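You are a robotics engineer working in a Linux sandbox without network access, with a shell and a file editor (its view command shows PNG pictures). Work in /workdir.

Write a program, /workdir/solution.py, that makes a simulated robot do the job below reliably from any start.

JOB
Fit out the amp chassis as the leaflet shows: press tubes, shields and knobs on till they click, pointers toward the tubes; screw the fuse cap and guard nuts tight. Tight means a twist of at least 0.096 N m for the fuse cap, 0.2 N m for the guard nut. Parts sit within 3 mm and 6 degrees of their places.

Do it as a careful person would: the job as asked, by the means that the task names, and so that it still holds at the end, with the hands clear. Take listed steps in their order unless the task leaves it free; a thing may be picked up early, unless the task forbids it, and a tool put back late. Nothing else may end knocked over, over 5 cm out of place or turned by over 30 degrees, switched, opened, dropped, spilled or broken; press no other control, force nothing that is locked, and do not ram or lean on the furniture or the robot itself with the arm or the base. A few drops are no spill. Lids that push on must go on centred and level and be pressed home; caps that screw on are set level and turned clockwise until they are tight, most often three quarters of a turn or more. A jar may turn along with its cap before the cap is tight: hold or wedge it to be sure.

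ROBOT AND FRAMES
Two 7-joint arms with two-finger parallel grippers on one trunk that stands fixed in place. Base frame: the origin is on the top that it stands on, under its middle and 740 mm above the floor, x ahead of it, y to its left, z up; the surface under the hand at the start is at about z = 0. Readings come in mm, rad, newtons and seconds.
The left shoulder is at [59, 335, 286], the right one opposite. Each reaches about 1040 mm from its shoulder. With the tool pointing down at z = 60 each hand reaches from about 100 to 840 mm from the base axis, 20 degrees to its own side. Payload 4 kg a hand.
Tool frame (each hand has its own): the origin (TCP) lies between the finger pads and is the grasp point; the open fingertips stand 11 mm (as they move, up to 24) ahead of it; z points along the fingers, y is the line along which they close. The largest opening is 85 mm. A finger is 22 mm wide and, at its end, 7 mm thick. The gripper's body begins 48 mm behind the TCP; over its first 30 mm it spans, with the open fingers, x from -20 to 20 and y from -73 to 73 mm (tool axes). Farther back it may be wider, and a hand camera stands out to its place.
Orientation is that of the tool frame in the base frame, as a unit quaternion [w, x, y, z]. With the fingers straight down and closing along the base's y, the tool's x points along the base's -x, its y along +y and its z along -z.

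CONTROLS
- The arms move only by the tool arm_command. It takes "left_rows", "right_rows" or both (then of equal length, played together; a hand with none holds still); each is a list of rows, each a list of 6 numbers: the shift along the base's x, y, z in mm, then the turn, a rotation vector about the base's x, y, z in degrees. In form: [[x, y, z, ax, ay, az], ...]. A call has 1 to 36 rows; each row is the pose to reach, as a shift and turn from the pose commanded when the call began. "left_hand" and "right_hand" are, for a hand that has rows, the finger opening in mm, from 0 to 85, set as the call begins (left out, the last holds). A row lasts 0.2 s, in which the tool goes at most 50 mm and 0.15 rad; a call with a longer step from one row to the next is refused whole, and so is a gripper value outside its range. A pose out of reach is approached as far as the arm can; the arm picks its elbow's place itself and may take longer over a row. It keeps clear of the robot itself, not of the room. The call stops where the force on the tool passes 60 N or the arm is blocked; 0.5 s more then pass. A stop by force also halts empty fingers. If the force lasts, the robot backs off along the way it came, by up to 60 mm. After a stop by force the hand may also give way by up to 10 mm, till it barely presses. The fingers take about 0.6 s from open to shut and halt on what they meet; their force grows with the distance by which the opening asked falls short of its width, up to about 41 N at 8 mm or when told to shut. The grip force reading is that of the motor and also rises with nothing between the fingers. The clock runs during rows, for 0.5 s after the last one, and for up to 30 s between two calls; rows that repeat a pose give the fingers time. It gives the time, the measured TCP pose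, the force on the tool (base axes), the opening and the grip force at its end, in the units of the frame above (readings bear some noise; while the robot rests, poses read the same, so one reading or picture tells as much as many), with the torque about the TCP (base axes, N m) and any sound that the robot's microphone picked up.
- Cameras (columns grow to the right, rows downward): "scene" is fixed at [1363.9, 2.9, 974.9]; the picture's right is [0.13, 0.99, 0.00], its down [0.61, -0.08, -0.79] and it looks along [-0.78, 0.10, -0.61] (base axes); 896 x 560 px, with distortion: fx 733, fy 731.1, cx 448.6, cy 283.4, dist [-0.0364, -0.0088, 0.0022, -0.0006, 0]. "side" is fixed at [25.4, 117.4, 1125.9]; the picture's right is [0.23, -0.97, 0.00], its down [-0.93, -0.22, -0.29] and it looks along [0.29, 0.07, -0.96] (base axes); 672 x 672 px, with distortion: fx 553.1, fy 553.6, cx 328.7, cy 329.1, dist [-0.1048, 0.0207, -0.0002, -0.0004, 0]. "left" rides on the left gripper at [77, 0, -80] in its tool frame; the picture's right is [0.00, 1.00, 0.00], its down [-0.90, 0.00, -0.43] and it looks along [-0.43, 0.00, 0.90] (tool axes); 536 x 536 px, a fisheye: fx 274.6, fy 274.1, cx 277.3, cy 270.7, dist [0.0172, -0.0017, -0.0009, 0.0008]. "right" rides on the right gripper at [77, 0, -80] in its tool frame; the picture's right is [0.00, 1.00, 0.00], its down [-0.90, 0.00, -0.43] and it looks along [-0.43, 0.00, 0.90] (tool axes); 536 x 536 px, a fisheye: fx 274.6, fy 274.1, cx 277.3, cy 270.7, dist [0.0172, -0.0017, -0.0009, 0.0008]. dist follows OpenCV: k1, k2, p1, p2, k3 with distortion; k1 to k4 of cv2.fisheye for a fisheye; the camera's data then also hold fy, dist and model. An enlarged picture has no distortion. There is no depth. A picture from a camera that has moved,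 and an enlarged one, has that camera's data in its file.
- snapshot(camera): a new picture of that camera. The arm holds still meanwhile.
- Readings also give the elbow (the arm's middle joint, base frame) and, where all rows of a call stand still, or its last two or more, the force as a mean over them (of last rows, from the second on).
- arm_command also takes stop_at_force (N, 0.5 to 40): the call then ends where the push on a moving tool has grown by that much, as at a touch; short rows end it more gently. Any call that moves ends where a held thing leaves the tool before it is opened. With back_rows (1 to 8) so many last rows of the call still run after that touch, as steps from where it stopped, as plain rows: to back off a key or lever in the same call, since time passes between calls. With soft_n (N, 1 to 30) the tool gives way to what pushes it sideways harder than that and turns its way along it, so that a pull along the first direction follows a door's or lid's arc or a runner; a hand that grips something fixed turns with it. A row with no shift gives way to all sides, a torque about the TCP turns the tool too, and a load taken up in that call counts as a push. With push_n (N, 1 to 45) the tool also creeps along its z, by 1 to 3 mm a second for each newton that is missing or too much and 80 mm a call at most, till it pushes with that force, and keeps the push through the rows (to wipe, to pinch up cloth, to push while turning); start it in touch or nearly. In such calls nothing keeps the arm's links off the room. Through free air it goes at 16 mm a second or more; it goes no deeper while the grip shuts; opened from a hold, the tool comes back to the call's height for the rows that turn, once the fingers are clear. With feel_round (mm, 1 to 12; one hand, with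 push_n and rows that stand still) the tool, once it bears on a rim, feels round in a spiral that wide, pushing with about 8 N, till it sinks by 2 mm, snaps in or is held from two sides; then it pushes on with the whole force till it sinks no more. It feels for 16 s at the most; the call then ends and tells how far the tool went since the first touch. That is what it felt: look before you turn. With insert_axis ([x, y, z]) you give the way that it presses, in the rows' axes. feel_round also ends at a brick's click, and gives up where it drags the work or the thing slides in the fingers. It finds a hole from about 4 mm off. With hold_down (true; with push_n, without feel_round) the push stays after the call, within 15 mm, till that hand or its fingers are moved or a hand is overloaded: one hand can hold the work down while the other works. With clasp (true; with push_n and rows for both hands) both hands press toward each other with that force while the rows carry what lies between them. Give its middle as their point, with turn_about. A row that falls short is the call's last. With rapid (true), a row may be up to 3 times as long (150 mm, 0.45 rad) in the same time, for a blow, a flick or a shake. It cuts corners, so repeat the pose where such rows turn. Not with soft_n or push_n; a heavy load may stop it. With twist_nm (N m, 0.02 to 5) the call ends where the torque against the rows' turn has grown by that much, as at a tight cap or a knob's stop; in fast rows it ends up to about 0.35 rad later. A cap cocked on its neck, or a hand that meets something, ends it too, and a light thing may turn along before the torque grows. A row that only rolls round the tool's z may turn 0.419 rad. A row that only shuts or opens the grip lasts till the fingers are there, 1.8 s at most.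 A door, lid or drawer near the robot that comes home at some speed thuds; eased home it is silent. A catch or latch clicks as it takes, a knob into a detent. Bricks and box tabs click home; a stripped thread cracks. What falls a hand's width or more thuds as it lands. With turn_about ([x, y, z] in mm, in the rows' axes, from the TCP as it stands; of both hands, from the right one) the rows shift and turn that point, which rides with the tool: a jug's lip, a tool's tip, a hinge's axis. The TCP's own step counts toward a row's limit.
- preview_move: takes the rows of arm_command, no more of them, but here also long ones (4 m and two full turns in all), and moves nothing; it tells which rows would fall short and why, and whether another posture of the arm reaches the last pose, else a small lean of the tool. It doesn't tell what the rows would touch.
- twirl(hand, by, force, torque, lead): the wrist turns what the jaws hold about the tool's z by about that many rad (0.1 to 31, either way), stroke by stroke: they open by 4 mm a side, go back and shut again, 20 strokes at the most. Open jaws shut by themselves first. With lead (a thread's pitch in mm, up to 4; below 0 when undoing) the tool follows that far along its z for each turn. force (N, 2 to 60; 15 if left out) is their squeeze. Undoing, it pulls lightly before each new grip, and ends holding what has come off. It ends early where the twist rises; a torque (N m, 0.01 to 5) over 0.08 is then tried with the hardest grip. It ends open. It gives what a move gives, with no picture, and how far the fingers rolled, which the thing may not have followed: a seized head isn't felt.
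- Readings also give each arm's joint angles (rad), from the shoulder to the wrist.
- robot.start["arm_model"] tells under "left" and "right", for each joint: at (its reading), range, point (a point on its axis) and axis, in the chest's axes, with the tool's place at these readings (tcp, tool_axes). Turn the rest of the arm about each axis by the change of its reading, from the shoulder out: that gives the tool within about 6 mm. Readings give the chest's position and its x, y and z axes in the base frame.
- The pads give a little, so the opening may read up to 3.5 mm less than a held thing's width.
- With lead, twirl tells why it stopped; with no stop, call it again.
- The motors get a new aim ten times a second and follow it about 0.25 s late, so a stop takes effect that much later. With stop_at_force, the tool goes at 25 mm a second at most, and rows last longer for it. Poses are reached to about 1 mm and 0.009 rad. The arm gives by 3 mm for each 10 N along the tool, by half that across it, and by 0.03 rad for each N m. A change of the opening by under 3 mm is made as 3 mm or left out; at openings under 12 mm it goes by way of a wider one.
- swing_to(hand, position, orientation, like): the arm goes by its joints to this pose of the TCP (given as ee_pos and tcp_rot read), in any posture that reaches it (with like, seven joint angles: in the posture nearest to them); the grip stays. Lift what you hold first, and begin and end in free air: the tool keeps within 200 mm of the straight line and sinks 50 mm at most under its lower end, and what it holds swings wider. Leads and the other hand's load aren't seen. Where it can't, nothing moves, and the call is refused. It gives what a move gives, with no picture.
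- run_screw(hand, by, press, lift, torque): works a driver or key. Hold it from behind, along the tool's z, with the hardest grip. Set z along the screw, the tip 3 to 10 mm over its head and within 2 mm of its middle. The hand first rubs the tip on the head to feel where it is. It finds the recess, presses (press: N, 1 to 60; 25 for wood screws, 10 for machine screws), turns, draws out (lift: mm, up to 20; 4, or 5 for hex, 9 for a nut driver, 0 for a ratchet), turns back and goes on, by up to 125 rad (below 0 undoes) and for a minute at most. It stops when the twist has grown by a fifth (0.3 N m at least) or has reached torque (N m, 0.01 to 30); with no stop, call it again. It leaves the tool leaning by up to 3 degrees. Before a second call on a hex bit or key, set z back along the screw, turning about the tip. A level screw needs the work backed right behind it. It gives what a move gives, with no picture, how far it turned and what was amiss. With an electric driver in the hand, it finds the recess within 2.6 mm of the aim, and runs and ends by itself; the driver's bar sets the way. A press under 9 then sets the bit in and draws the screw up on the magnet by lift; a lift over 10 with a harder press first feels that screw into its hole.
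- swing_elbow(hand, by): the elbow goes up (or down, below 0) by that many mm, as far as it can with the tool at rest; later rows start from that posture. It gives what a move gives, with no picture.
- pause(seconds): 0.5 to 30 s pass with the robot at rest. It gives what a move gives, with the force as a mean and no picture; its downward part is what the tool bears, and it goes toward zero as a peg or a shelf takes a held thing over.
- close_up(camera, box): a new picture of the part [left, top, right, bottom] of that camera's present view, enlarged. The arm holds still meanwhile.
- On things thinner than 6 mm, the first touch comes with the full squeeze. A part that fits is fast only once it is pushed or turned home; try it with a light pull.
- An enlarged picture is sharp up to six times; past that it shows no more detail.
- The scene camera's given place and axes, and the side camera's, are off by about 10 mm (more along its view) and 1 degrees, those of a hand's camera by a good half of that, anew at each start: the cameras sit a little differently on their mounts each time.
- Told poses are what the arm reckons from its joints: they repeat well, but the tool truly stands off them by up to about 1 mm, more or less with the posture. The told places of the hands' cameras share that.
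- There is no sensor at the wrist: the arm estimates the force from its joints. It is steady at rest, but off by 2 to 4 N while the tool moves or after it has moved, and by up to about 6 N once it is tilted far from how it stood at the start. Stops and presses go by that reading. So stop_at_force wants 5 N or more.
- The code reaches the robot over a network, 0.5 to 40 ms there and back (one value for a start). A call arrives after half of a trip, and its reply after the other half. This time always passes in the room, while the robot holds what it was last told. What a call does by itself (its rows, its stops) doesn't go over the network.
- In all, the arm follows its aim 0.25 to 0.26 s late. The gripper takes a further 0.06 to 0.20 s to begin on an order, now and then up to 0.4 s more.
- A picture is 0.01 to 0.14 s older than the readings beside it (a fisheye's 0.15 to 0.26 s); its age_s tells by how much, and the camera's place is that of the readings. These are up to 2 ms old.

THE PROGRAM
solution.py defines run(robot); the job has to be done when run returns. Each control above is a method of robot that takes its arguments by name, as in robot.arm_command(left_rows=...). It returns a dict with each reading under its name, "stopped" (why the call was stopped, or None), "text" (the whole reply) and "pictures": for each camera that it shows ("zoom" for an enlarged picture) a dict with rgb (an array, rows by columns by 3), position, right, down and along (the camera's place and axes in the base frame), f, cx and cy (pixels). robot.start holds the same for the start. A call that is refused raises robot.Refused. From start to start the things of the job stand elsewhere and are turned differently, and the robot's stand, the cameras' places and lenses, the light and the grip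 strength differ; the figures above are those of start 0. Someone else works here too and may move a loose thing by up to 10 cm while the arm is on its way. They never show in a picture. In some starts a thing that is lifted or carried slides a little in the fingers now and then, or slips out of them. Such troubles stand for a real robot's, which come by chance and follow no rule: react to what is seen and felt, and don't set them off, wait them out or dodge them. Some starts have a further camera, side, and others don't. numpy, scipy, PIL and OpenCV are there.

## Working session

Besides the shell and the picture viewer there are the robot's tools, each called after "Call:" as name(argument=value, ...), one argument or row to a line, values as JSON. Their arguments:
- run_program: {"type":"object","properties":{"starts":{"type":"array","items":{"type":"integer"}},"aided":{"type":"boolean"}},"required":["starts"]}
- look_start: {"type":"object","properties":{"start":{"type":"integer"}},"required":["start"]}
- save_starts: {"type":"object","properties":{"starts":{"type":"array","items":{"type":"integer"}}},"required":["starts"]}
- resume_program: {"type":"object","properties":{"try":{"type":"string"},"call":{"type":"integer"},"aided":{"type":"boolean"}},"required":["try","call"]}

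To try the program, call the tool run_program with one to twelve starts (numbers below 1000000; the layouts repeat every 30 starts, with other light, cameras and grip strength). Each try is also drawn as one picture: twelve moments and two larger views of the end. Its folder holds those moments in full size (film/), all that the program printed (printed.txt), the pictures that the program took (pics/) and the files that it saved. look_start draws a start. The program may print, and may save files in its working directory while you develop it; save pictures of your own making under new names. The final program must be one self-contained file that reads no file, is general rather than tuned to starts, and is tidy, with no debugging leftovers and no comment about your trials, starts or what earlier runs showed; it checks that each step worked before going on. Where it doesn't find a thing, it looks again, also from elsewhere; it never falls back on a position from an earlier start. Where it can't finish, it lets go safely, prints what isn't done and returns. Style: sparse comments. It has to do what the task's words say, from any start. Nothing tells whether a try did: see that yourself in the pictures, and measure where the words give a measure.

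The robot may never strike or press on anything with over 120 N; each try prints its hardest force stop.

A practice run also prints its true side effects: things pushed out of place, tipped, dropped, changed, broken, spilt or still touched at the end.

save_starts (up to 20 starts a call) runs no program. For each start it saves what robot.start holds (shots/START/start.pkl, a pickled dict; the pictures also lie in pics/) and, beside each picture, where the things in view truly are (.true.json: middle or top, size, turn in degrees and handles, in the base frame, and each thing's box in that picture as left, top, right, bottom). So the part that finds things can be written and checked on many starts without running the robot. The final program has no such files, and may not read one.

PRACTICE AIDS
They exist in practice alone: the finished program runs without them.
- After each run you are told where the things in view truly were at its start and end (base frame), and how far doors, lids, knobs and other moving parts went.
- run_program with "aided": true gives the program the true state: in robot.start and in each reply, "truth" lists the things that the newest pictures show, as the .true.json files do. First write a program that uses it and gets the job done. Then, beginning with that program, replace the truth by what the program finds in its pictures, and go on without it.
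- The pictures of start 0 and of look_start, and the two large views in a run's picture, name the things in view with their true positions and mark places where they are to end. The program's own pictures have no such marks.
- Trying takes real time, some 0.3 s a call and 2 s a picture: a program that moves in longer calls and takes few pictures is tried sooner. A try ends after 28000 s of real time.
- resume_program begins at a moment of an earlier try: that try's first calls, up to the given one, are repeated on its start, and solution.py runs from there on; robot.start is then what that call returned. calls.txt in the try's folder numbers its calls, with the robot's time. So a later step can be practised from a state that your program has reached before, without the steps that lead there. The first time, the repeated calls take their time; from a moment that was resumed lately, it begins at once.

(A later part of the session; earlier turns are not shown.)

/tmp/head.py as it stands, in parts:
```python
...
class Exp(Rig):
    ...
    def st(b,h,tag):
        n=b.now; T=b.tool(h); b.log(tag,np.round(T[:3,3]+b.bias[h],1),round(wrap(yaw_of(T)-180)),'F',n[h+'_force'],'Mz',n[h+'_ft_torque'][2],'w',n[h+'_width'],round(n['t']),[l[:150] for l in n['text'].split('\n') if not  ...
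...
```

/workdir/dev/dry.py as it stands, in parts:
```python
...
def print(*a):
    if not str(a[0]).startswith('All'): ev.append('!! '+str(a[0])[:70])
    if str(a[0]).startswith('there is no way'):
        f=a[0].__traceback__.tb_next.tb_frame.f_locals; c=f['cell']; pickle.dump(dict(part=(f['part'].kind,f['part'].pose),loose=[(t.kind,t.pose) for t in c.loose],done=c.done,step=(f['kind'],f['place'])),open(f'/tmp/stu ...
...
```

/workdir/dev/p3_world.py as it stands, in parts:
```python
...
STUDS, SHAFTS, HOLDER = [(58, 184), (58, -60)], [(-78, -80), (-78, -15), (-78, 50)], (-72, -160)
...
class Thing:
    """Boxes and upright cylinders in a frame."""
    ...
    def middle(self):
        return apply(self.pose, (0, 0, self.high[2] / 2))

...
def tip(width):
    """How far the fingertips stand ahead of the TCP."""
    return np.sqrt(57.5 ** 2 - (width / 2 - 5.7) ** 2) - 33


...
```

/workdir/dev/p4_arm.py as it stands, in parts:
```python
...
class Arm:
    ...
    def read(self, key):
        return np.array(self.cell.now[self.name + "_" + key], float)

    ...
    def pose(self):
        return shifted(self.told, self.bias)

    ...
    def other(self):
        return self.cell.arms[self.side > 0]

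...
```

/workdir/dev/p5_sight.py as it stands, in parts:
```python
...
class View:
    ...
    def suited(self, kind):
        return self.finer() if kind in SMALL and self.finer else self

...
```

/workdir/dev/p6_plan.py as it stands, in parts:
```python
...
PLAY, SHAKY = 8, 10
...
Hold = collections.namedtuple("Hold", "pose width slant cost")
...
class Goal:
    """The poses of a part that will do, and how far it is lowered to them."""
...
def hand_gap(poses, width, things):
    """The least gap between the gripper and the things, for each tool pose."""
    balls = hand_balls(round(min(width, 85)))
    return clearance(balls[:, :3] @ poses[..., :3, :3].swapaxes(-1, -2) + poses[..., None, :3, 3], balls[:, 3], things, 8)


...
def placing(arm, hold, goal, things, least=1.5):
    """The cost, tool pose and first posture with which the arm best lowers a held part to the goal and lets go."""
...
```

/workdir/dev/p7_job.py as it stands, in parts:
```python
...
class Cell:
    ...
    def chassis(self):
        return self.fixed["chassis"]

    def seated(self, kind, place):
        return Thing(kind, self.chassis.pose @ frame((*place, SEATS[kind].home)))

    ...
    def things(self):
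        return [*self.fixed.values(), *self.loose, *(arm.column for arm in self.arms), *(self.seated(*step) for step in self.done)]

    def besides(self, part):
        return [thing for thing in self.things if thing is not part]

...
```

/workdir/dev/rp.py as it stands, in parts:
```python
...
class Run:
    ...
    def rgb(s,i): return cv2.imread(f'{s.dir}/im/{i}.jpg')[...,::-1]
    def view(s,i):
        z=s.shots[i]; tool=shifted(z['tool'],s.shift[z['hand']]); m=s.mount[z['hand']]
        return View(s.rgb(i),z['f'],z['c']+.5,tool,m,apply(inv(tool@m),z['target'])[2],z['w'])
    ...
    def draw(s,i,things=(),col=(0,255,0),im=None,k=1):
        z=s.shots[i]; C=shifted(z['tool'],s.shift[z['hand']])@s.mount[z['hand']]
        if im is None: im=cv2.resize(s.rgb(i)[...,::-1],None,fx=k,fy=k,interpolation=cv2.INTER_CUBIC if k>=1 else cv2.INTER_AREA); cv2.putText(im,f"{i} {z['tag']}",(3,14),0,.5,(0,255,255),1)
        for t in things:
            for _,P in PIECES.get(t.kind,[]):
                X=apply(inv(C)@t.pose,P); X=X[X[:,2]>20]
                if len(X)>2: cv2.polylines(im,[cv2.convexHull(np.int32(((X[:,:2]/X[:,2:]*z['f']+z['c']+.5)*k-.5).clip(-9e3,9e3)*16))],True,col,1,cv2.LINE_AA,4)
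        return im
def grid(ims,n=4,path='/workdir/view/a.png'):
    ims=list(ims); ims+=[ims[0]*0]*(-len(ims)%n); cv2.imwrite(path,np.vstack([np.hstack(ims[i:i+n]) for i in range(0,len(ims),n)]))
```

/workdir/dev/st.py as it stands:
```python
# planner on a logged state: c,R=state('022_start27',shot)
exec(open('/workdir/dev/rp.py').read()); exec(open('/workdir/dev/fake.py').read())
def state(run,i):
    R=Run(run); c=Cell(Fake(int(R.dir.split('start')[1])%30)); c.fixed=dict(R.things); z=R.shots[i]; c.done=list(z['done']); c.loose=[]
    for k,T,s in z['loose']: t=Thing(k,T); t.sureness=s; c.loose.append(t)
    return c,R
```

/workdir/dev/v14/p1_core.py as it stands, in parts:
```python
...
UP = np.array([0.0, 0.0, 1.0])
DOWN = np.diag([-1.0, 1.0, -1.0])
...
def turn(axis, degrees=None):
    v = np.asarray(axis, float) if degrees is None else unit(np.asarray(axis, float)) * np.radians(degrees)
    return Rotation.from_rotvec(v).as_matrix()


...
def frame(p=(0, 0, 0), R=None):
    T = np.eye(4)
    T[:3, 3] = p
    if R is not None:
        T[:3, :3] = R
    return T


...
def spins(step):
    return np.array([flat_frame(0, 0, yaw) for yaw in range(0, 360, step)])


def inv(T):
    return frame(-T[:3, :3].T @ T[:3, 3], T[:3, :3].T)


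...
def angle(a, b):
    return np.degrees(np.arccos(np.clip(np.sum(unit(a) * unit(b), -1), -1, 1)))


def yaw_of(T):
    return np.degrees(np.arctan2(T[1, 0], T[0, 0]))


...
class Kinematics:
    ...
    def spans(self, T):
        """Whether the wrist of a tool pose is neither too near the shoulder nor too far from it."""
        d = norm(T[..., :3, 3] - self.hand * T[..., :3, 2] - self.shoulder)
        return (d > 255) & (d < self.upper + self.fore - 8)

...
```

```bash
cd /workdir/dev; cat p3_world.py; grep -a "pic" ../runs/028_start632/log.txt | awk '$1>=198 && $1<=242'; grep -a "pic" ../runs/028_start645/log.txt | awk '$1>=296 && $1<=337'
```

```text
# ---------------------------------------------------------------- things

def box(x0, x1, y0, y1, z0, z1):
    return (x0 + x1) / 2, (y0 + y1) / 2, (z0 + z1) / 2, (x1 - x0) / 2, (y1 - y0) / 2, (z1 - z0) / 2, 0


def post(z0, z1, r, x=0, y=0):
    return x, y, (z0 + z1) / 2, 0, 0, (z1 - z0) / 2, r


def ring(r, n, z=0.0, x=0.0, y=0.0):
    a = np.arange(n) * 2 * np.pi / n
    return np.column_stack([x + r * np.cos(a), y + r * np.sin(a), np.full(n, z)])


def lathe(*profile, at=(0, 0)):
    return np.vstack([ring(r, 24, z, *at) for z, r in profile])


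def plate(x0, x1, y0, y1, z):
    corners = np.array([(x0, y0, z), (x1, y0, z), (x1, y1, z), (x0, y1, z)], float)
    return np.linspace(corners, np.roll(corners, 1, 0), 12, endpoint=False).reshape(-1, 3)


DECK = 54
OCTALS, COLLARS = [(58, 114), (58, 62), (58, 10)], [(-16, 45), (-16, 105), (-16, 165)]
STUDS, SHAFTS, HOLDER = [(58, 184), (58, -60)], [(-78, -80), (-78, -15), (-78, 50)], (-72, -160)

# A part's frame has its origin in its foot and z toward its top; a knob points along x.
# The leaflet's frame has z out of its face and x up the sheet.
SOLIDS = {
    "power tube": [post(0, 13, 10), post(13, 37, 16.5), post(37, 86, 15), post(86, 94, 10)],
    "rectifier": [post(0, 13, 10), post(13, 52, 16.5), post(52, 80, 19), post(80, 103, 13)],
    "preamp tube": [post(0, 6, 6.5), post(6, 51, 10.5), post(51, 59, 6)],
    "shield": [post(0, 62.5, 16)],
    "guard nut": [post(0, 4, 7.5), post(4, 13, 12.5)],
    "fuse cap": [post(0, 23, 12.2)],
    "fuse": [post(0, 32, 3)],
    "knob": [post(0, 12, 11.5), post(0, 15, 10), box(-13, 6, -5.6, 5.6, 12, 21), box(6, 19, -3.5, 3.5, 1, 21)],
    "guard": [box(-23, 23, -85, 85, 100, 115), box(-23, 23, 82, 85, 0, 115), box(-23, 23, -85, -82, 0, 115),
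              box(-23, 23, 85, 138, 0, 2), box(-23, 23, -138, -85, 0, 2)],
    "chassis": [box(-105, 105, -210, 210, 0, DECK), box(-2, 91, -198, -116, DECK, 129), box(-44, 5, -97, -39, DECK, 105),
                post(DECK, 68, 10, *HOLDER), post(68, 75, 6.5, *HOLDER),
                post(DECK, 64, 7, -72, -193), *[post(DECK, 68, 17, *s) for s in OCTALS],
                *[post(DECK, 72, 13, *s) for s in COLLARS], *[post(DECK, 74, 3, *s) for s in STUDS],
                *[post(DECK, 70, 3, *s) for s in SHAFTS]],
    "tube tray": [box(-108, 108, -98, 98, 0, 8), box(-30, 88, -95, 95, 8, 24)],
    "parts tray": [box(-143, 143, -93, 93, 0, 8), post(8, 21, 9, 30, 65)],
    "cable tray": [box(-183, 183, -59, 59, 0, 8), box(-130, 130, -50, 50, 8, 13),
                   box(-172, -130, -55, 55, 8, 21), box(130, 172, -55, 55, 8, 21)],
    "bin": [box(-154, 154, -68, 68, 0, 100)],
    "leaflet": [box(-5, 305, -212, 212, -165, 0)],
    "table": [box(-2000, 2000, -2000, 2000, -100, 0)],
    "room": [box(-900, -330, -1500, 1500, 0, 1500), box(900, 1500, -1500, 1500, 0, 1500),
             box(-900, 1500, 950, 1500, 0, 1500), box(-900, 1500, -1500, -950, 0, 1500)],
    "unseen": [box(60, 900, -900, 900, 0, 135), box(470, 900, -900, 900, 0, 200), box(510, 900, -900, 900, 0, 285)],
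    "trunk": [post(0, 100, 46, 5), box(-130, 45, -40, 40, 80, 140), box(-170, 0, -30, 30, 140, 700)],
}

POINTER = np.array([(x, s * y, 21) for x, y in ((-13, 5.3), (0, 5.6), (19, 1.2)) for s in (-1, 1)])

# What the network outlines of each thing: its layer, and points whose hull is the outline.
PIECES = {
    "power tube": [("power", lathe((13, 16.3), (37, 16.3), (80, 14.7), (90, 10), (94, 3))), ("foot", lathe((1, 10), (13, 10)))],
    "rectifier": [("rectifier", lathe((13, 16.3), (66.5, 18.8), (76.5, 17), (93.5, 12), (99.5, 8), (103, 2))),
                  ("foot", lathe((1, 10), (13, 10)))],
    "preamp tube": [("preamp", lathe((6, 8), (8.5, 10.5), (46.5, 10.5), (51.5, 8), (55, 3))), ("foot", lathe((0, 6.5), (14, 6.5)))],
    "shield": [("shield", lathe((0, 15.7), (59, 15.7), (62.5, 14))), ("foot", lathe((0, 15.7), (13, 15.7))),
               ("top", lathe((62.5, 14)))],
    "guard nut": [("nut", lathe((4, 12.5), (13, 12.5))), ("foot", lathe((0, 7.5), (4, 7.5))), ("top", lathe((13, 12.5)))],
    "fuse cap": [("cap", lathe((0, 12), (23, 12.2))), ("foot", lathe((0, 12), (5, 12))), ("top", lathe((23, 11.5)))],
    "fuse": [("fuse", lathe((0, 3.2), (32, 3.2)))],
    "knob": [("knob", np.vstack([POINTER, POINTER[:4] - 9 * UP, POINTER[4:] - 20 * UP])), ("foot", lathe((0, 11.5), (12, 11.5))),
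             ("top", POINTER)],
    "guard": [("guard", plate(-23, 23, -85, 85, 115)), ("flange", plate(-23, 23, 85, 138, 1.5)),
              ("flange", plate(-23, 23, -138, -85, 1.5))],
    "chassis": [("deck", plate(-105, 105, -210, 210, DECK)),
                *[("socket", lathe((56.2, 19.6), (68, 14), at=s)) for s in OCTALS],
                *[("socket", lathe((55, 17.6), (72, 13), at=s)) for s in COLLARS],
                *[("socket", lathe((55, 9), (70, 5), at=s)) for s in SHAFTS],
                *[("socket", lathe((55, 4.5), (74, 4.5), at=s)) for s in STUDS],
                ("socket", lathe((55, 10), (66, 10), (75, 6.4), at=HOLDER))],
    "tube tray": [("felt", plate(-105, 105, -95, 95, 8)), ("block", plate(-30.3, 88.3, -95, 95, 23))],
    "parts tray": [("felt", plate(-140, 140, -90, 90, 8))],
    "cable tray": [("felt", plate(-180, 180, -56, 56, 8))],
    "bin": [("bin", plate(-151, 151, -64, 64, 83))],
    "leaflet": [("leaflet", plate(0, 301.5, -210.6, 210.6, 0))],
}
PARTS = {"power tube": 2, "rectifier": 1, "guard": 1, "guard nut": 2, "preamp tube": 3, "shield": 3, "fuse": 1, "fuse cap": 1, "knob": 3}
LAYERS = list(dict.fromkeys(layer for pieces in PIECES.values() for layer, _ in pieces)) + ["core"]
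LEAFLET = frame((0, 0, 4.7), turn((0, 1, 0), -60.1))


class Thing:
    """Boxes and upright cylinders in a frame."""

    def __init__(self, kind, pose, solids=None):
        self.kind, self.pose = kind, pose
        self.solids = S = np.array(solids or SOLIDS[kind], float)
        half = S[:, 3:6] + S[:, 6:] * (1, 1, 0)
        self.lows, self.highs = S[:, :3] - half, S[:, :3] + half
        self.low, self.high = self.lows.min(0), self.highs.max(0)

    @property
    def middle(self):
        return apply(self.pose, (0, 0, self.high[2] / 2))

    @property
    def axis(self):
        return self.pose[:3, 2]

    def bound(self, P):
        """The points in the thing's frame, and a lower bound on their distance."""
        L = (P - self.pose[:3, 3]) @ self.pose[:3, :3]
        out = np.maximum(self.low - L, L - self.high)
        return L, np.maximum(np.maximum(out[..., 0], out[..., 1]), out[..., 2])

    def distance(self, P, reach=90):
        """Signed distance of points, exact up to reach."""
        L, d = self.bound(P)
        near = d < reach
        if near.any():
            L, most = L[near], np.max(reach)
            S = self.solids[np.maximum(self.lows - L.max(0), L.min(0) - self.highs).max(1) < most, :, None]
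            x, y, z = (np.abs(L[:, i] - S[:, i]) - S[:, 3 + i] for i in range(3))
            side = np.sqrt(np.maximum(x, 0) ** 2 + np.maximum(y, 0) ** 2) + np.minimum(np.maximum(x, y), 0) - S[:, 6]
            outside = np.sqrt(np.maximum(side, 0) ** 2 + np.maximum(z, 0) ** 2)
            d[near] = (outside + np.minimum(np.maximum(side, z), 0)).min(0, initial=most)
        return d

    def skin(self):
        """Points on the surface, in the thing's frame."""
        out = []
        for x, y, z, a, b, c, r in self.solids:
            steps = [np.linspace(-h, h, int(h / 9) + 2) for h in (a, b, c)]
            flat = ring(r, 8) if r else list(itertools.product(*steps[:2]))
            out += [(x + p[0], y + p[1], z + h) for p in flat for h in steps[2]]
        return np.array(out)


def clearance(P, radii, things, reach=25):
    """The least gap between sets of balls and the things, exact up to reach."""
    gap = np.full(P.shape[:-2], float(reach))
    centre = P.mean(-2)
    size = (norm(P - centre[..., None, :]) + radii).max(-1)
    for thing in things:
        near = thing.bound(centre)[1] < size + reach
        if near.any():
            gap[near] = np.minimum(gap[near], (thing.distance(P[near], reach + radii) - radii).min(-1))
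    return gap


def tip(width):
    """How far the fingertips stand ahead of the TCP."""
    return np.sqrt(57.5 ** 2 - (width / 2 - 5.7) ** 2) - 33


@functools.lru_cache(64)
def hand_balls(width):
    """The gripper as rows of x, y, z and radius in the tool frame."""
    w, t = width / 2, tip(width)
    finger = [(x, w + y, t - z, 0) for x in (-11, -4, 4, 11) for y in (0, 7.5) for z in (0, 6, 13, 21, 30)]
    for a, b, x, r in (((w + 7, t - 12), (w + 7, t - 32), 6, 5.5), ((w + 14, t - 39), (w + 24, t - 47), 8, 8),
                       ((w + 24, t - 47), (53 + 0.24 * w, -62 - 0.56 * w), 8, 9), ((w + 4, t - 48), (13, -62), 12, 7.5)):
        finger += [(s * x, *p, r) for p in np.linspace(a, b, 3) for s in (-1, 1)]
    finger += [(0, 23, -68, 20), (0, 36, -88, 20), (-42, 5, -98.4, 14), (-42, 5, -108, 14), (58, 28, -155, 22)]
    body = [(0, 0, -68, 20), (80, 0, -94, 22), (80, 0, -104, 22), (50, 0, -112, 15), (58, 0, -155, 22),
            *[(*p, 12) for p in ring(28, 8, -111)], *[(0, 0, z, 42) for z in (-140, -170, -200)]]
    return np.vstack([finger, np.array(finger) * (1, -1, 1, 1), body])
198 426    arm_c r install pick [ 316.  -330.4  197.1] d [0.2 0.  0.1] F [ 0.7  1.7 -1.6] Mz-0.23 w46.4 | [ 315.8 -330.5  136.7] t0.2 err[0.8 1.5 1.7] dt0.2 dyaw0.2 
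201 431    pic 61 <lambda>
213 477    pic 62 let_go
218 492    pic 63 circle
221 500    pic 64 circle
223 502    pic 65 circle
225 510    pic 66 circle
227 513    pic 67 circle
229 514    pic 68 circle
231 519    pic 69 circle
233 523    pic 70 circle
235 525    pic 71 circle
237 529    pic 72 circle
239 533    pic 73 circle
241 544    pic 74 circle
299 652    pic 83 let_go
306 670    pic 84 circle
308 675    pic 85 circle
312 684    pic 86 circle
314 688    pic 87 circle
316 690    pic 88 circle
318 694    pic 89 circle
320 699    pic 90 circle
323 704    pic 91 circle
326 712    pic 92 circle
328 715    pic 93 circle
330 719    pic 94 circle
332 726    pic 95 circle
334 730    pic 96 circle
336 738    pic 97 circle
```

```bash
cd /workdir/dev; cat > t1.py <<'E'
exec(open('/workdir/dev/st.py').read())
R=Run('028_start632'); ims=[]
g=Thing('guard',R.things['chassis'].pose@frame((58,62,54.5)))
for i in (67,68,69,70):
    v=R.view(i); im=R.draw(i,[g],k=400/len(R.rgb(i))); ims.append(im)
for i in (67,68,69,70):
    v=R.view(i); L=np.dstack([expit(v.layers[k]) for k in('flange','guard','core')]); ims.append(cv2.resize(np.uint8(L*255),(400,400)))
R=Run('028_start645')
g=Thing('guard nut',R.things['chassis'].pose@frame((58,184,62.5)))
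for i in (93,94,95,96):
    ims.append(R.draw(i,[g],k=400/len(R.rgb(i))))
for i in (93,94,95,96):
    v=R.view(i).suited('guard nut'); L=np.dstack([expit(v.layers[k]) for k in('top','nut','core')]); ims.append(cv2.resize(np.uint8(L*255),(400,400)))
grid(ims)
E
python3 t1.py
```

```text
(no output)
```

View /workdir/view/a.png

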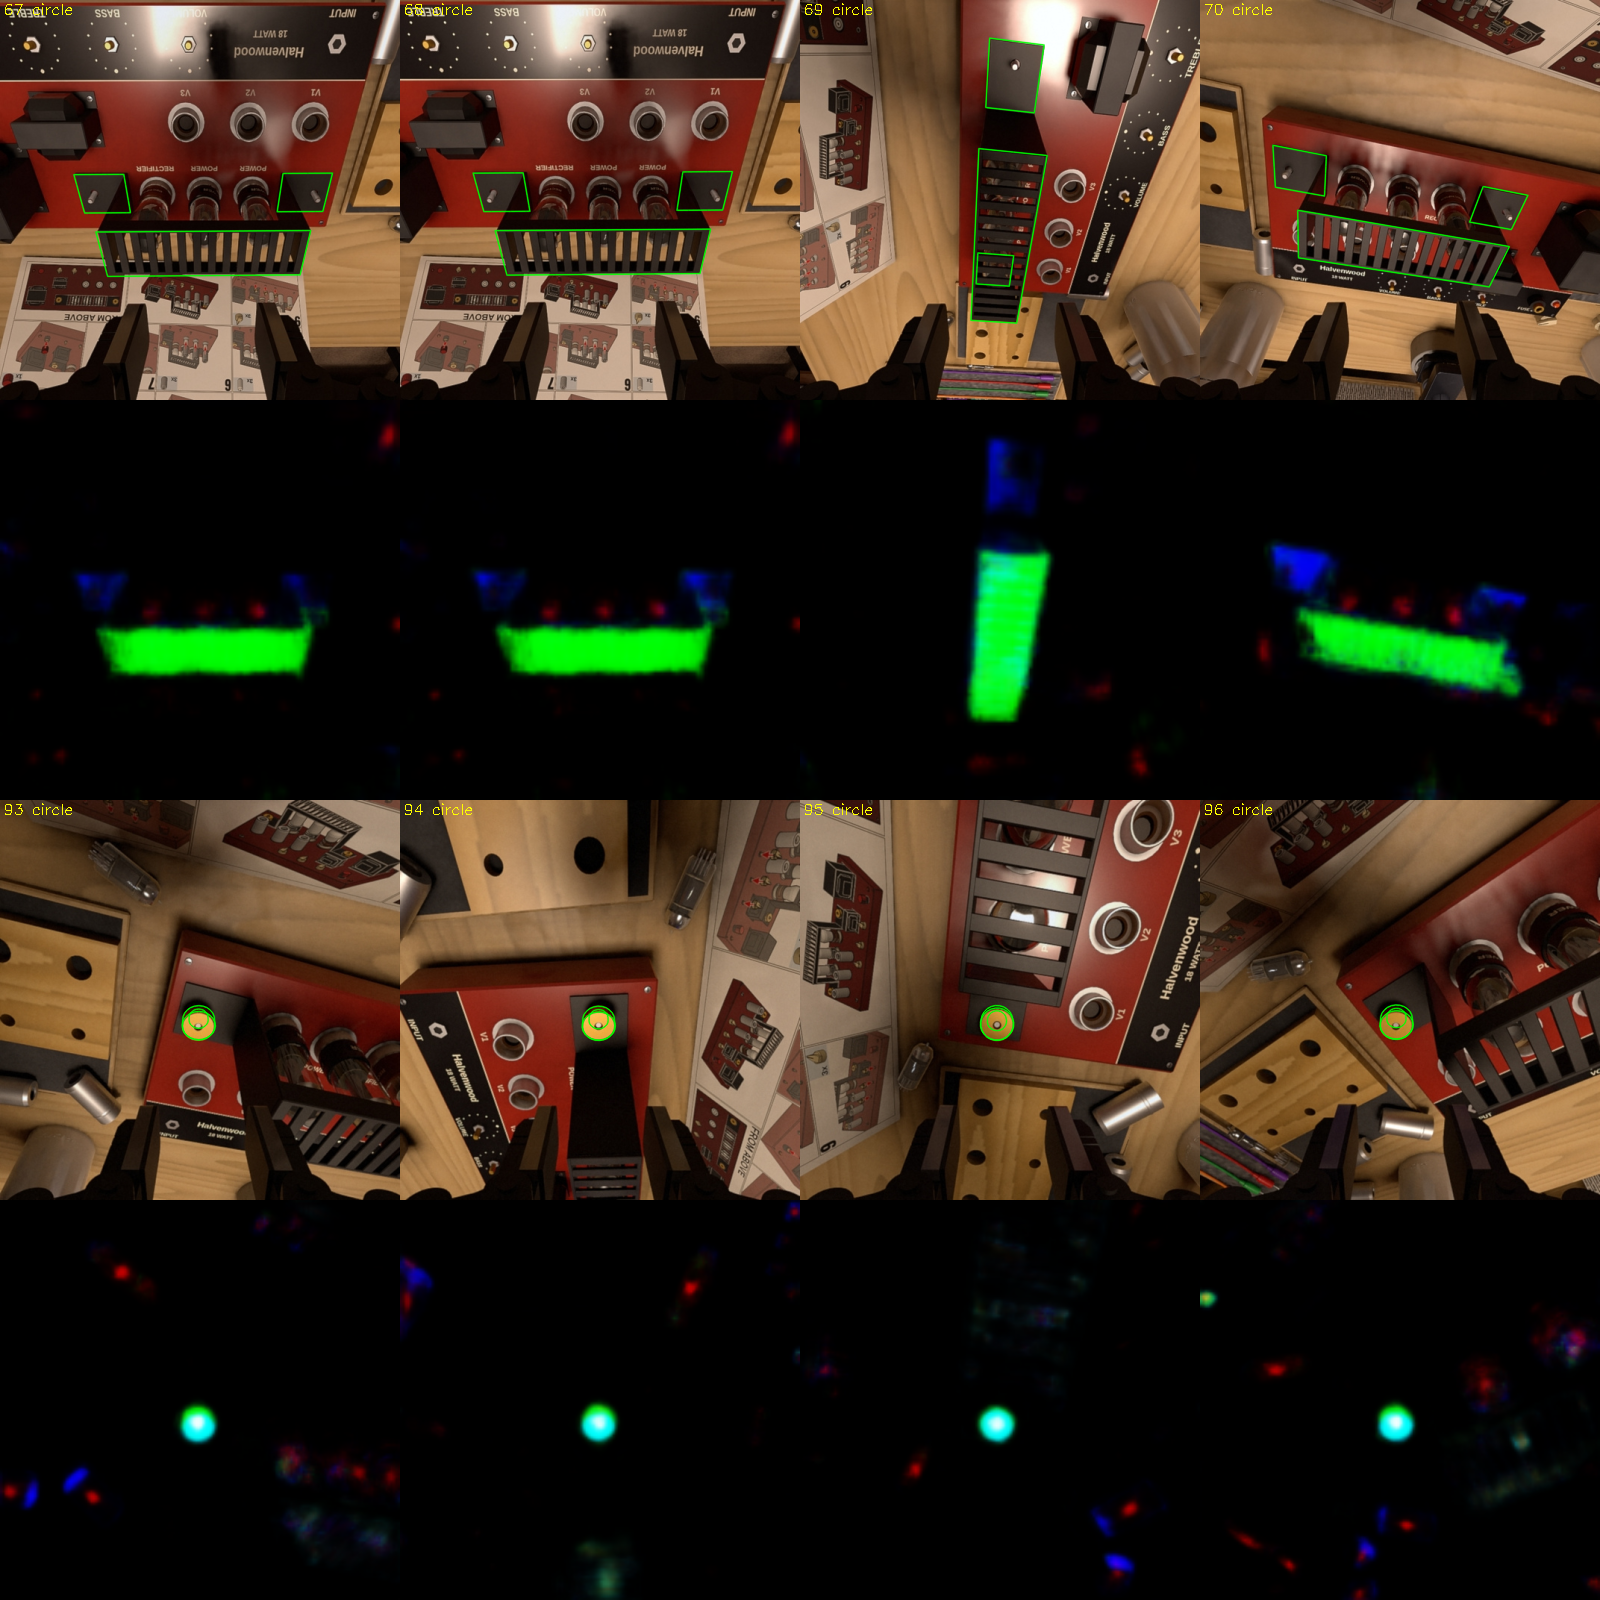

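```bash
cd /workdir/dev; cat > t1.py <<'E'
exec(open('/workdir/dev/st.py').read())
c,R=state('028_start645',83)
print(c.chassis.pose[:3,3],yaw_of(c.chassis.pose))
for p in c.loose: print(p.kind,p.middle,angle(p.axis,UP).round(),round(p.sureness,2))
part=[p for p in c.loose if p.kind=='guard nut' and p.middle[2]>60][0]
home=c.seated('guard nut',STUDS[0]); goal=Goal(home.pose@spins(6),35,screwed=True); width=25;level=6.5
things=c.besides(part)
for arm,slant in itertools.product(c.arms,(0,9,-9)):
    hold = Hold(frame((0, 0, tip(width)), turn((0, 1, 0), slant)) @ frame((0, 0, level), DOWN), width, 0, 0)
    cost,tool,q=placing(arm,hold,goal,things+arm.other.aside,.5)
    print(arm.name,slant,cost,q)
    T=goal.poses@inv(hold.pose); print('  spans',arm.kin.spans(T).sum(),'gap',hand_gap(T,width+PLAY,things).round(1))
E
python3 t1.py; cat p1_core.py | sed -n 60,185p
```

```text
[271.9  14.4  -0. ] -2.720120201560803
shield [181.9 382.8  23.9] 90.0 0.56
guard nut [ 351.5 -324.6   14.6] 0.0 0.55
preamp tube [280.8 483.9  10.4] 90.0 0.55
preamp tube [414.2 266.2  10.4] 90.0 0.55
shield [192.5 284.6  23.9] 90.0 0.54
shield [ 96.4 449.3  15.9] 90.0 0.51
preamp tube [201.6 479.2  10.4] 90.0 0.49
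knob [ 227.  -288.2   18.6] 0.0 0.4
knob [ 306.3 -247.5   22.9] 7.0 0.39
knob [ 183.9 -236.5   18.6] 0.0 0.35
fuse [ 344.5 -254.5   24. ] 0.0 0.22
shield [302.4 187.2 144.3] 51.0 0.16
fuse cap [ 448.1 -277.6   19.6] 0.0 0.73
guard nut [337.8 195.6  69.8] 0.0 0.74
left 0 inf None
  spans 60 gap [-14.3 -14.3 -14.1 -13.8 -13.1 -11.9 -10.3  -8.3  -5.4  -8.7 -11.8 -14.3 -17.1 -19.5 -17.8 -17.5 -19.6 -20.7 -22.  -23.  -23.6 -23.8 -23.6 -23.  -21.9 -20.6 -19.1 -17.3
 -15.4 -14.3 -14.3 -14.3 -14.1 -13.8 -13.1 -11.9 -10.3  -8.3  -5.4  -8.7 -11.8 -14.3 -17.1 -19.5 -17.8 -17.5 -19.6 -20.7 -22.  -23.  -23.6 -23.8 -23.6 -23.  -21.9 -20.6
 -19.1 -17.3 -15.4 -14.3]
left 9 inf None
  spans 60 gap [-23.7 -21.7 -19.6 -17.4 -15.8 -15.8 -15.8 -15.8 -16.3 -18.6 -20.8 -22.8 -24.7 -26.2 -27.3 -27.9 -27.9 -27.1 -25.9 -24.2 -22.4 -20.3 -18.1 -15.8 -15.8 -15.8 -15.8 -15.8
 -15.8 -15.8 -15.7 -14.8 -12.9 -10.3  -9.2  -7.3  -5.   -1.4   2.6   1.4  -3.3  -7.7 -11.8 -14.4 -17.1 -19.8 -18.6 -16.2 -17.1 -17.  -19.3 -21.4 -23.4 -25.2 -26.6 -27.6
 -28.  -27.7 -26.8 -25.4]
left -9 inf None
  spans 60 gap [-15.7 -14.8 -12.9 -10.3  -9.2  -7.3  -5.   -1.4   2.7   1.4  -3.3  -7.7 -11.8 -14.4 -17.1 -19.8 -18.6 -16.2 -17.1 -17.  -19.3 -21.4 -23.4 -25.2 -26.6 -27.6 -28.  -27.7
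 -26.8 -25.4 -23.7 -21.7 -19.6 -17.4 -15.8 -15.8 -15.8 -15.8 -16.3 -18.6 -20.8 -22.8 -24.7 -26.2 -27.3 -27.9 -27.9 -27.1 -25.9 -24.2 -22.4 -20.3 -18.1 -15.8 -15.8 -15.8
 -15.8 -15.8 -15.8 -15.8]
right 0 inf None
  spans 60 gap [-14.3 -14.3 -14.1 -13.8 -13.1 -11.9 -10.3  -8.3  -5.4  -8.7 -11.8 -14.3 -17.1 -19.5 -17.8 -17.5 -19.6 -20.7 -22.  -23.  -23.6 -23.8 -23.6 -23.  -21.9 -20.6 -19.1 -17.3
 -15.4 -14.3 -14.3 -14.3 -14.1 -13.8 -13.1 -11.9 -10.3  -8.3  -5.4  -8.7 -11.8 -14.3 -17.1 -19.5 -17.8 -17.5 -19.6 -20.7 -22.  -23.  -23.6 -23.8 -23.6 -23.  -21.9 -20.6
 -19.1 -17.3 -15.4 -14.3]
right 9 inf None
  spans 60 gap [-23.7 -21.7 -19.6 -17.4 -15.8 -15.8 -15.8 -15.8 -16.3 -18.6 -20.8 -22.8 -24.7 -26.2 -27.3 -27.9 -27.9 -27.1 -25.9 -24.2 -22.4 -20.3 -18.1 -15.8 -15.8 -15.8 -15.8 -15.8
 -15.8 -15.8 -15.7 -14.8 -12.9 -10.3  -9.2  -7.3  -5.   -1.4   2.6   1.4  -3.3  -7.7 -11.8 -14.4 -17.1 -19.8 -18.6 -16.2 -17.1 -17.  -19.3 -21.4 -23.4 -25.2 -26.6 -27.6
 -28.  -27.7 -26.8 -25.4]
right -9 inf None
  spans 60 gap [-15.7 -14.8 -12.9 -10.3  -9.2  -7.3  -5.   -1.4   2.7   1.4  -3.3  -7.7 -11.8 -14.4 -17.1 -19.8 -18.6 -16.2 -17.1 -17.  -19.3 -21.4 -23.4 -25.2 -26.6 -27.6 -28.  -27.7
 -26.8 -25.4 -23.7 -21.7 -19.6 -17.4 -15.8 -15.8 -15.8 -15.8 -16.3 -18.6 -20.8 -22.8 -24.7 -26.2 -27.3 -27.9 -27.9 -27.1 -25.9 -24.2 -22.4 -20.3 -18.1 -15.8 -15.8 -15.8
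 -15.8 -15.8 -15.8 -15.8]
def spins(step):
    return np.array([flat_frame(0, 0, yaw) for yaw in range(0, 360, step)])


def inv(T):
    return frame(-T[:3, :3].T @ T[:3, 3], T[:3, :3].T)


def apply(T, P):
    return np.asarray(P, float) @ T[:3, :3].T + T[:3, 3]


def shifted(T, d):
    return frame(T[:3, 3] + d, T[:3, :3])


def tool_frame(p, z, y):
    z = unit(z)
    y = unit(y - z * (y @ z))
    return frame(p, np.column_stack([np.cross(y, z), y, z]))


def axis_frame(p, z):
    return tool_frame(p, z, np.cross(z, UP) if abs(z[2]) < 0.95 * norm(z) else vec(0, 1, 0))


def angle(a, b):
    return np.degrees(np.arccos(np.clip(np.sum(unit(a) * unit(b), -1), -1, 1)))


def yaw_of(T):
    return np.degrees(np.arctan2(T[1, 0], T[0, 0]))


def blend(A, B, s):
    return frame(A[:3, 3] + s * (B[:3, 3] - A[:3, 3]), turn(s * rotvec(B[:3, :3] @ A[:3, :3].T)) @ A[:3, :3])


def spin(axis, a):
    """Rotation matrices about the y (1) or z (2) axis for an array of angles."""
    R = np.zeros(np.shape(a) + (3, 3))
    i, j = (0, 1) if axis == 2 else (2, 0)
    R[..., axis, axis] = 1
    R[..., i, i] = R[..., j, j] = np.cos(a)
    R[..., j, i] = np.sin(a)
    R[..., i, j] = -np.sin(a)
    return R


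# ---------------------------------------------------------------- kinematics

class Kinematics:
    """A shoulder-elbow-wrist arm, from the model that the robot tells."""

    def __init__(self, model, chest):
        P = np.array(model["point"] + [model["tcp"]], float) + chest
        A = unit(np.array(model["axis"], float))
        tool = np.array(model["tool_axes"], float).T
        for i in range(7):
            R = turn(-A[i] * model["at"][i])
            P[i + 1:] = (P[i + 1:] - P[i]) @ R.T + P[i]
            A[i + 1:] = A[i + 1:] @ R.T
            tool = R @ tool
        self.kind = np.abs(A).argmax(1)
        self.sign = np.sign(A[np.arange(7), self.kind])
        self.base, self.links, self.tool = P[0], np.diff(P, axis=0), np.round(tool)
        self.shoulder = vec(P[0, 0], P[0, 1], P[1, 2])
        self.upper, self.fore, self.hand = P[3, 2] - P[1, 2], P[5, 2] - P[3, 2], P[7, 2] - P[5, 2]
        self.low, self.high = np.array(model["range"]).T
        self.high[3] += 0.06

    def forward(self, q):
        """Points on the joints and the TCP, joint axes and the tool's axes; q may be a batch."""
        q = np.asarray(q, float)
        R = np.broadcast_to(np.eye(3), q.shape[:-1] + (3, 3))
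        P, A = [np.broadcast_to(self.base, q.shape[:-1] + (3,))], []
        for i in range(7):
            A.append(R[..., self.kind[i]] * self.sign[i])
            R = R @ spin(self.kind[i], self.sign[i] * q[..., i])
            P.append(P[-1] + R @ self.links[i])
        return np.stack(P, -2), np.stack(A, -2), R @ self.tool

    def slack(self, q):
        return np.minimum(q - self.low, self.high - q).min(-1)

    def track(self, q, T, rounds=4):
        """The postures nearest to q that put the tool at T."""
        q = np.array(q, float)
        for _ in range(rounds):
            P, A, R = self.forward(q)
            J = np.concatenate([np.cross(A, P[..., 7:, :] - P[..., :7, :]) / 300, A], -1)
            e = np.concatenate([(T[:3, 3] - P[..., 7, :]) / 300,
                                np.cross(R.swapaxes(-1, -2), T[:3, :3].T).sum(-2) / 2], -1)
            q += (J @ np.linalg.solve(J.swapaxes(-1, -2) @ J + 1e-4 * np.eye(6), e[..., None]))[..., 0]
        return q, norm(e) < 0.01

    def spans(self, T):
        """Whether the wrist of a tool pose is neither too near the shoulder nor too far from it."""
        d = norm(T[..., :3, 3] - self.hand * T[..., :3, 2] - self.shoulder)
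        return (d > 255) & (d < self.upper + self.fore - 8)

    def postures(self, T, swivels=(0, -20, 20, -40, 40, -60, 60, -80, 80)):
        """Postures within the joint limits for a tool pose, and how far their elbows swing out."""
        if not self.spans(T):
            return np.zeros((0, 7)), np.zeros(0)
        reach = T[:3, 3] - self.hand * T[:3, 2] - self.shoulder
        d = norm(reach)
        along = (self.upper ** 2 - self.fore ** 2 + d * d) / (2 * d)
        n = reach / d
        a = unit(UP - n * n[2])
        s = np.radians(np.array(swivels, float))[:, None]
        elbow = along * n + np.sqrt(self.upper ** 2 - along ** 2) * (a * np.cos(s) + np.cross(n, a) * np.sin(s))
        u, f = unit(elbow), unit(reach - elbow)
        out = []
        for b1, b2 in itertools.product((1, -1), (1, -1)):
            q1, q2 = np.arctan2(b1 * u[:, 1], b1 * u[:, 0]), b1 * np.arccos(u[:, 2])
            R = spin(2, q1) @ spin(1, q2)
            g = np.einsum("nji,nj->ni", R, f)
            q3, q4 = np.arctan2(g[:, 1], g[:, 0]), np.arccos(np.clip(g[:, 2], -1, 1))
            M = (R @ spin(2, q3) @ spin(1, q4)).swapaxes(1, 2) @ T[:3, :3] @ self.tool.T
            q5, q6 = np.arctan2(b2 * M[:, 1, 2], b2 * M[:, 0, 2]), b2 * np.arccos(np.clip(M[:, 2, 2], -1, 1))
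            q7 = np.arctan2(b2 * M[:, 2, 1], -b2 * M[:, 2, 0])
            out.append(np.column_stack([q1, q2, q3, q4, q5, q6, q7]) * self.sign)
        q, swing = np.concatenate(out), np.tile(np.abs(s[:, 0]), 4)
        ok = self.slack(q) > 0.1
        return q[ok], swing[ok]
```

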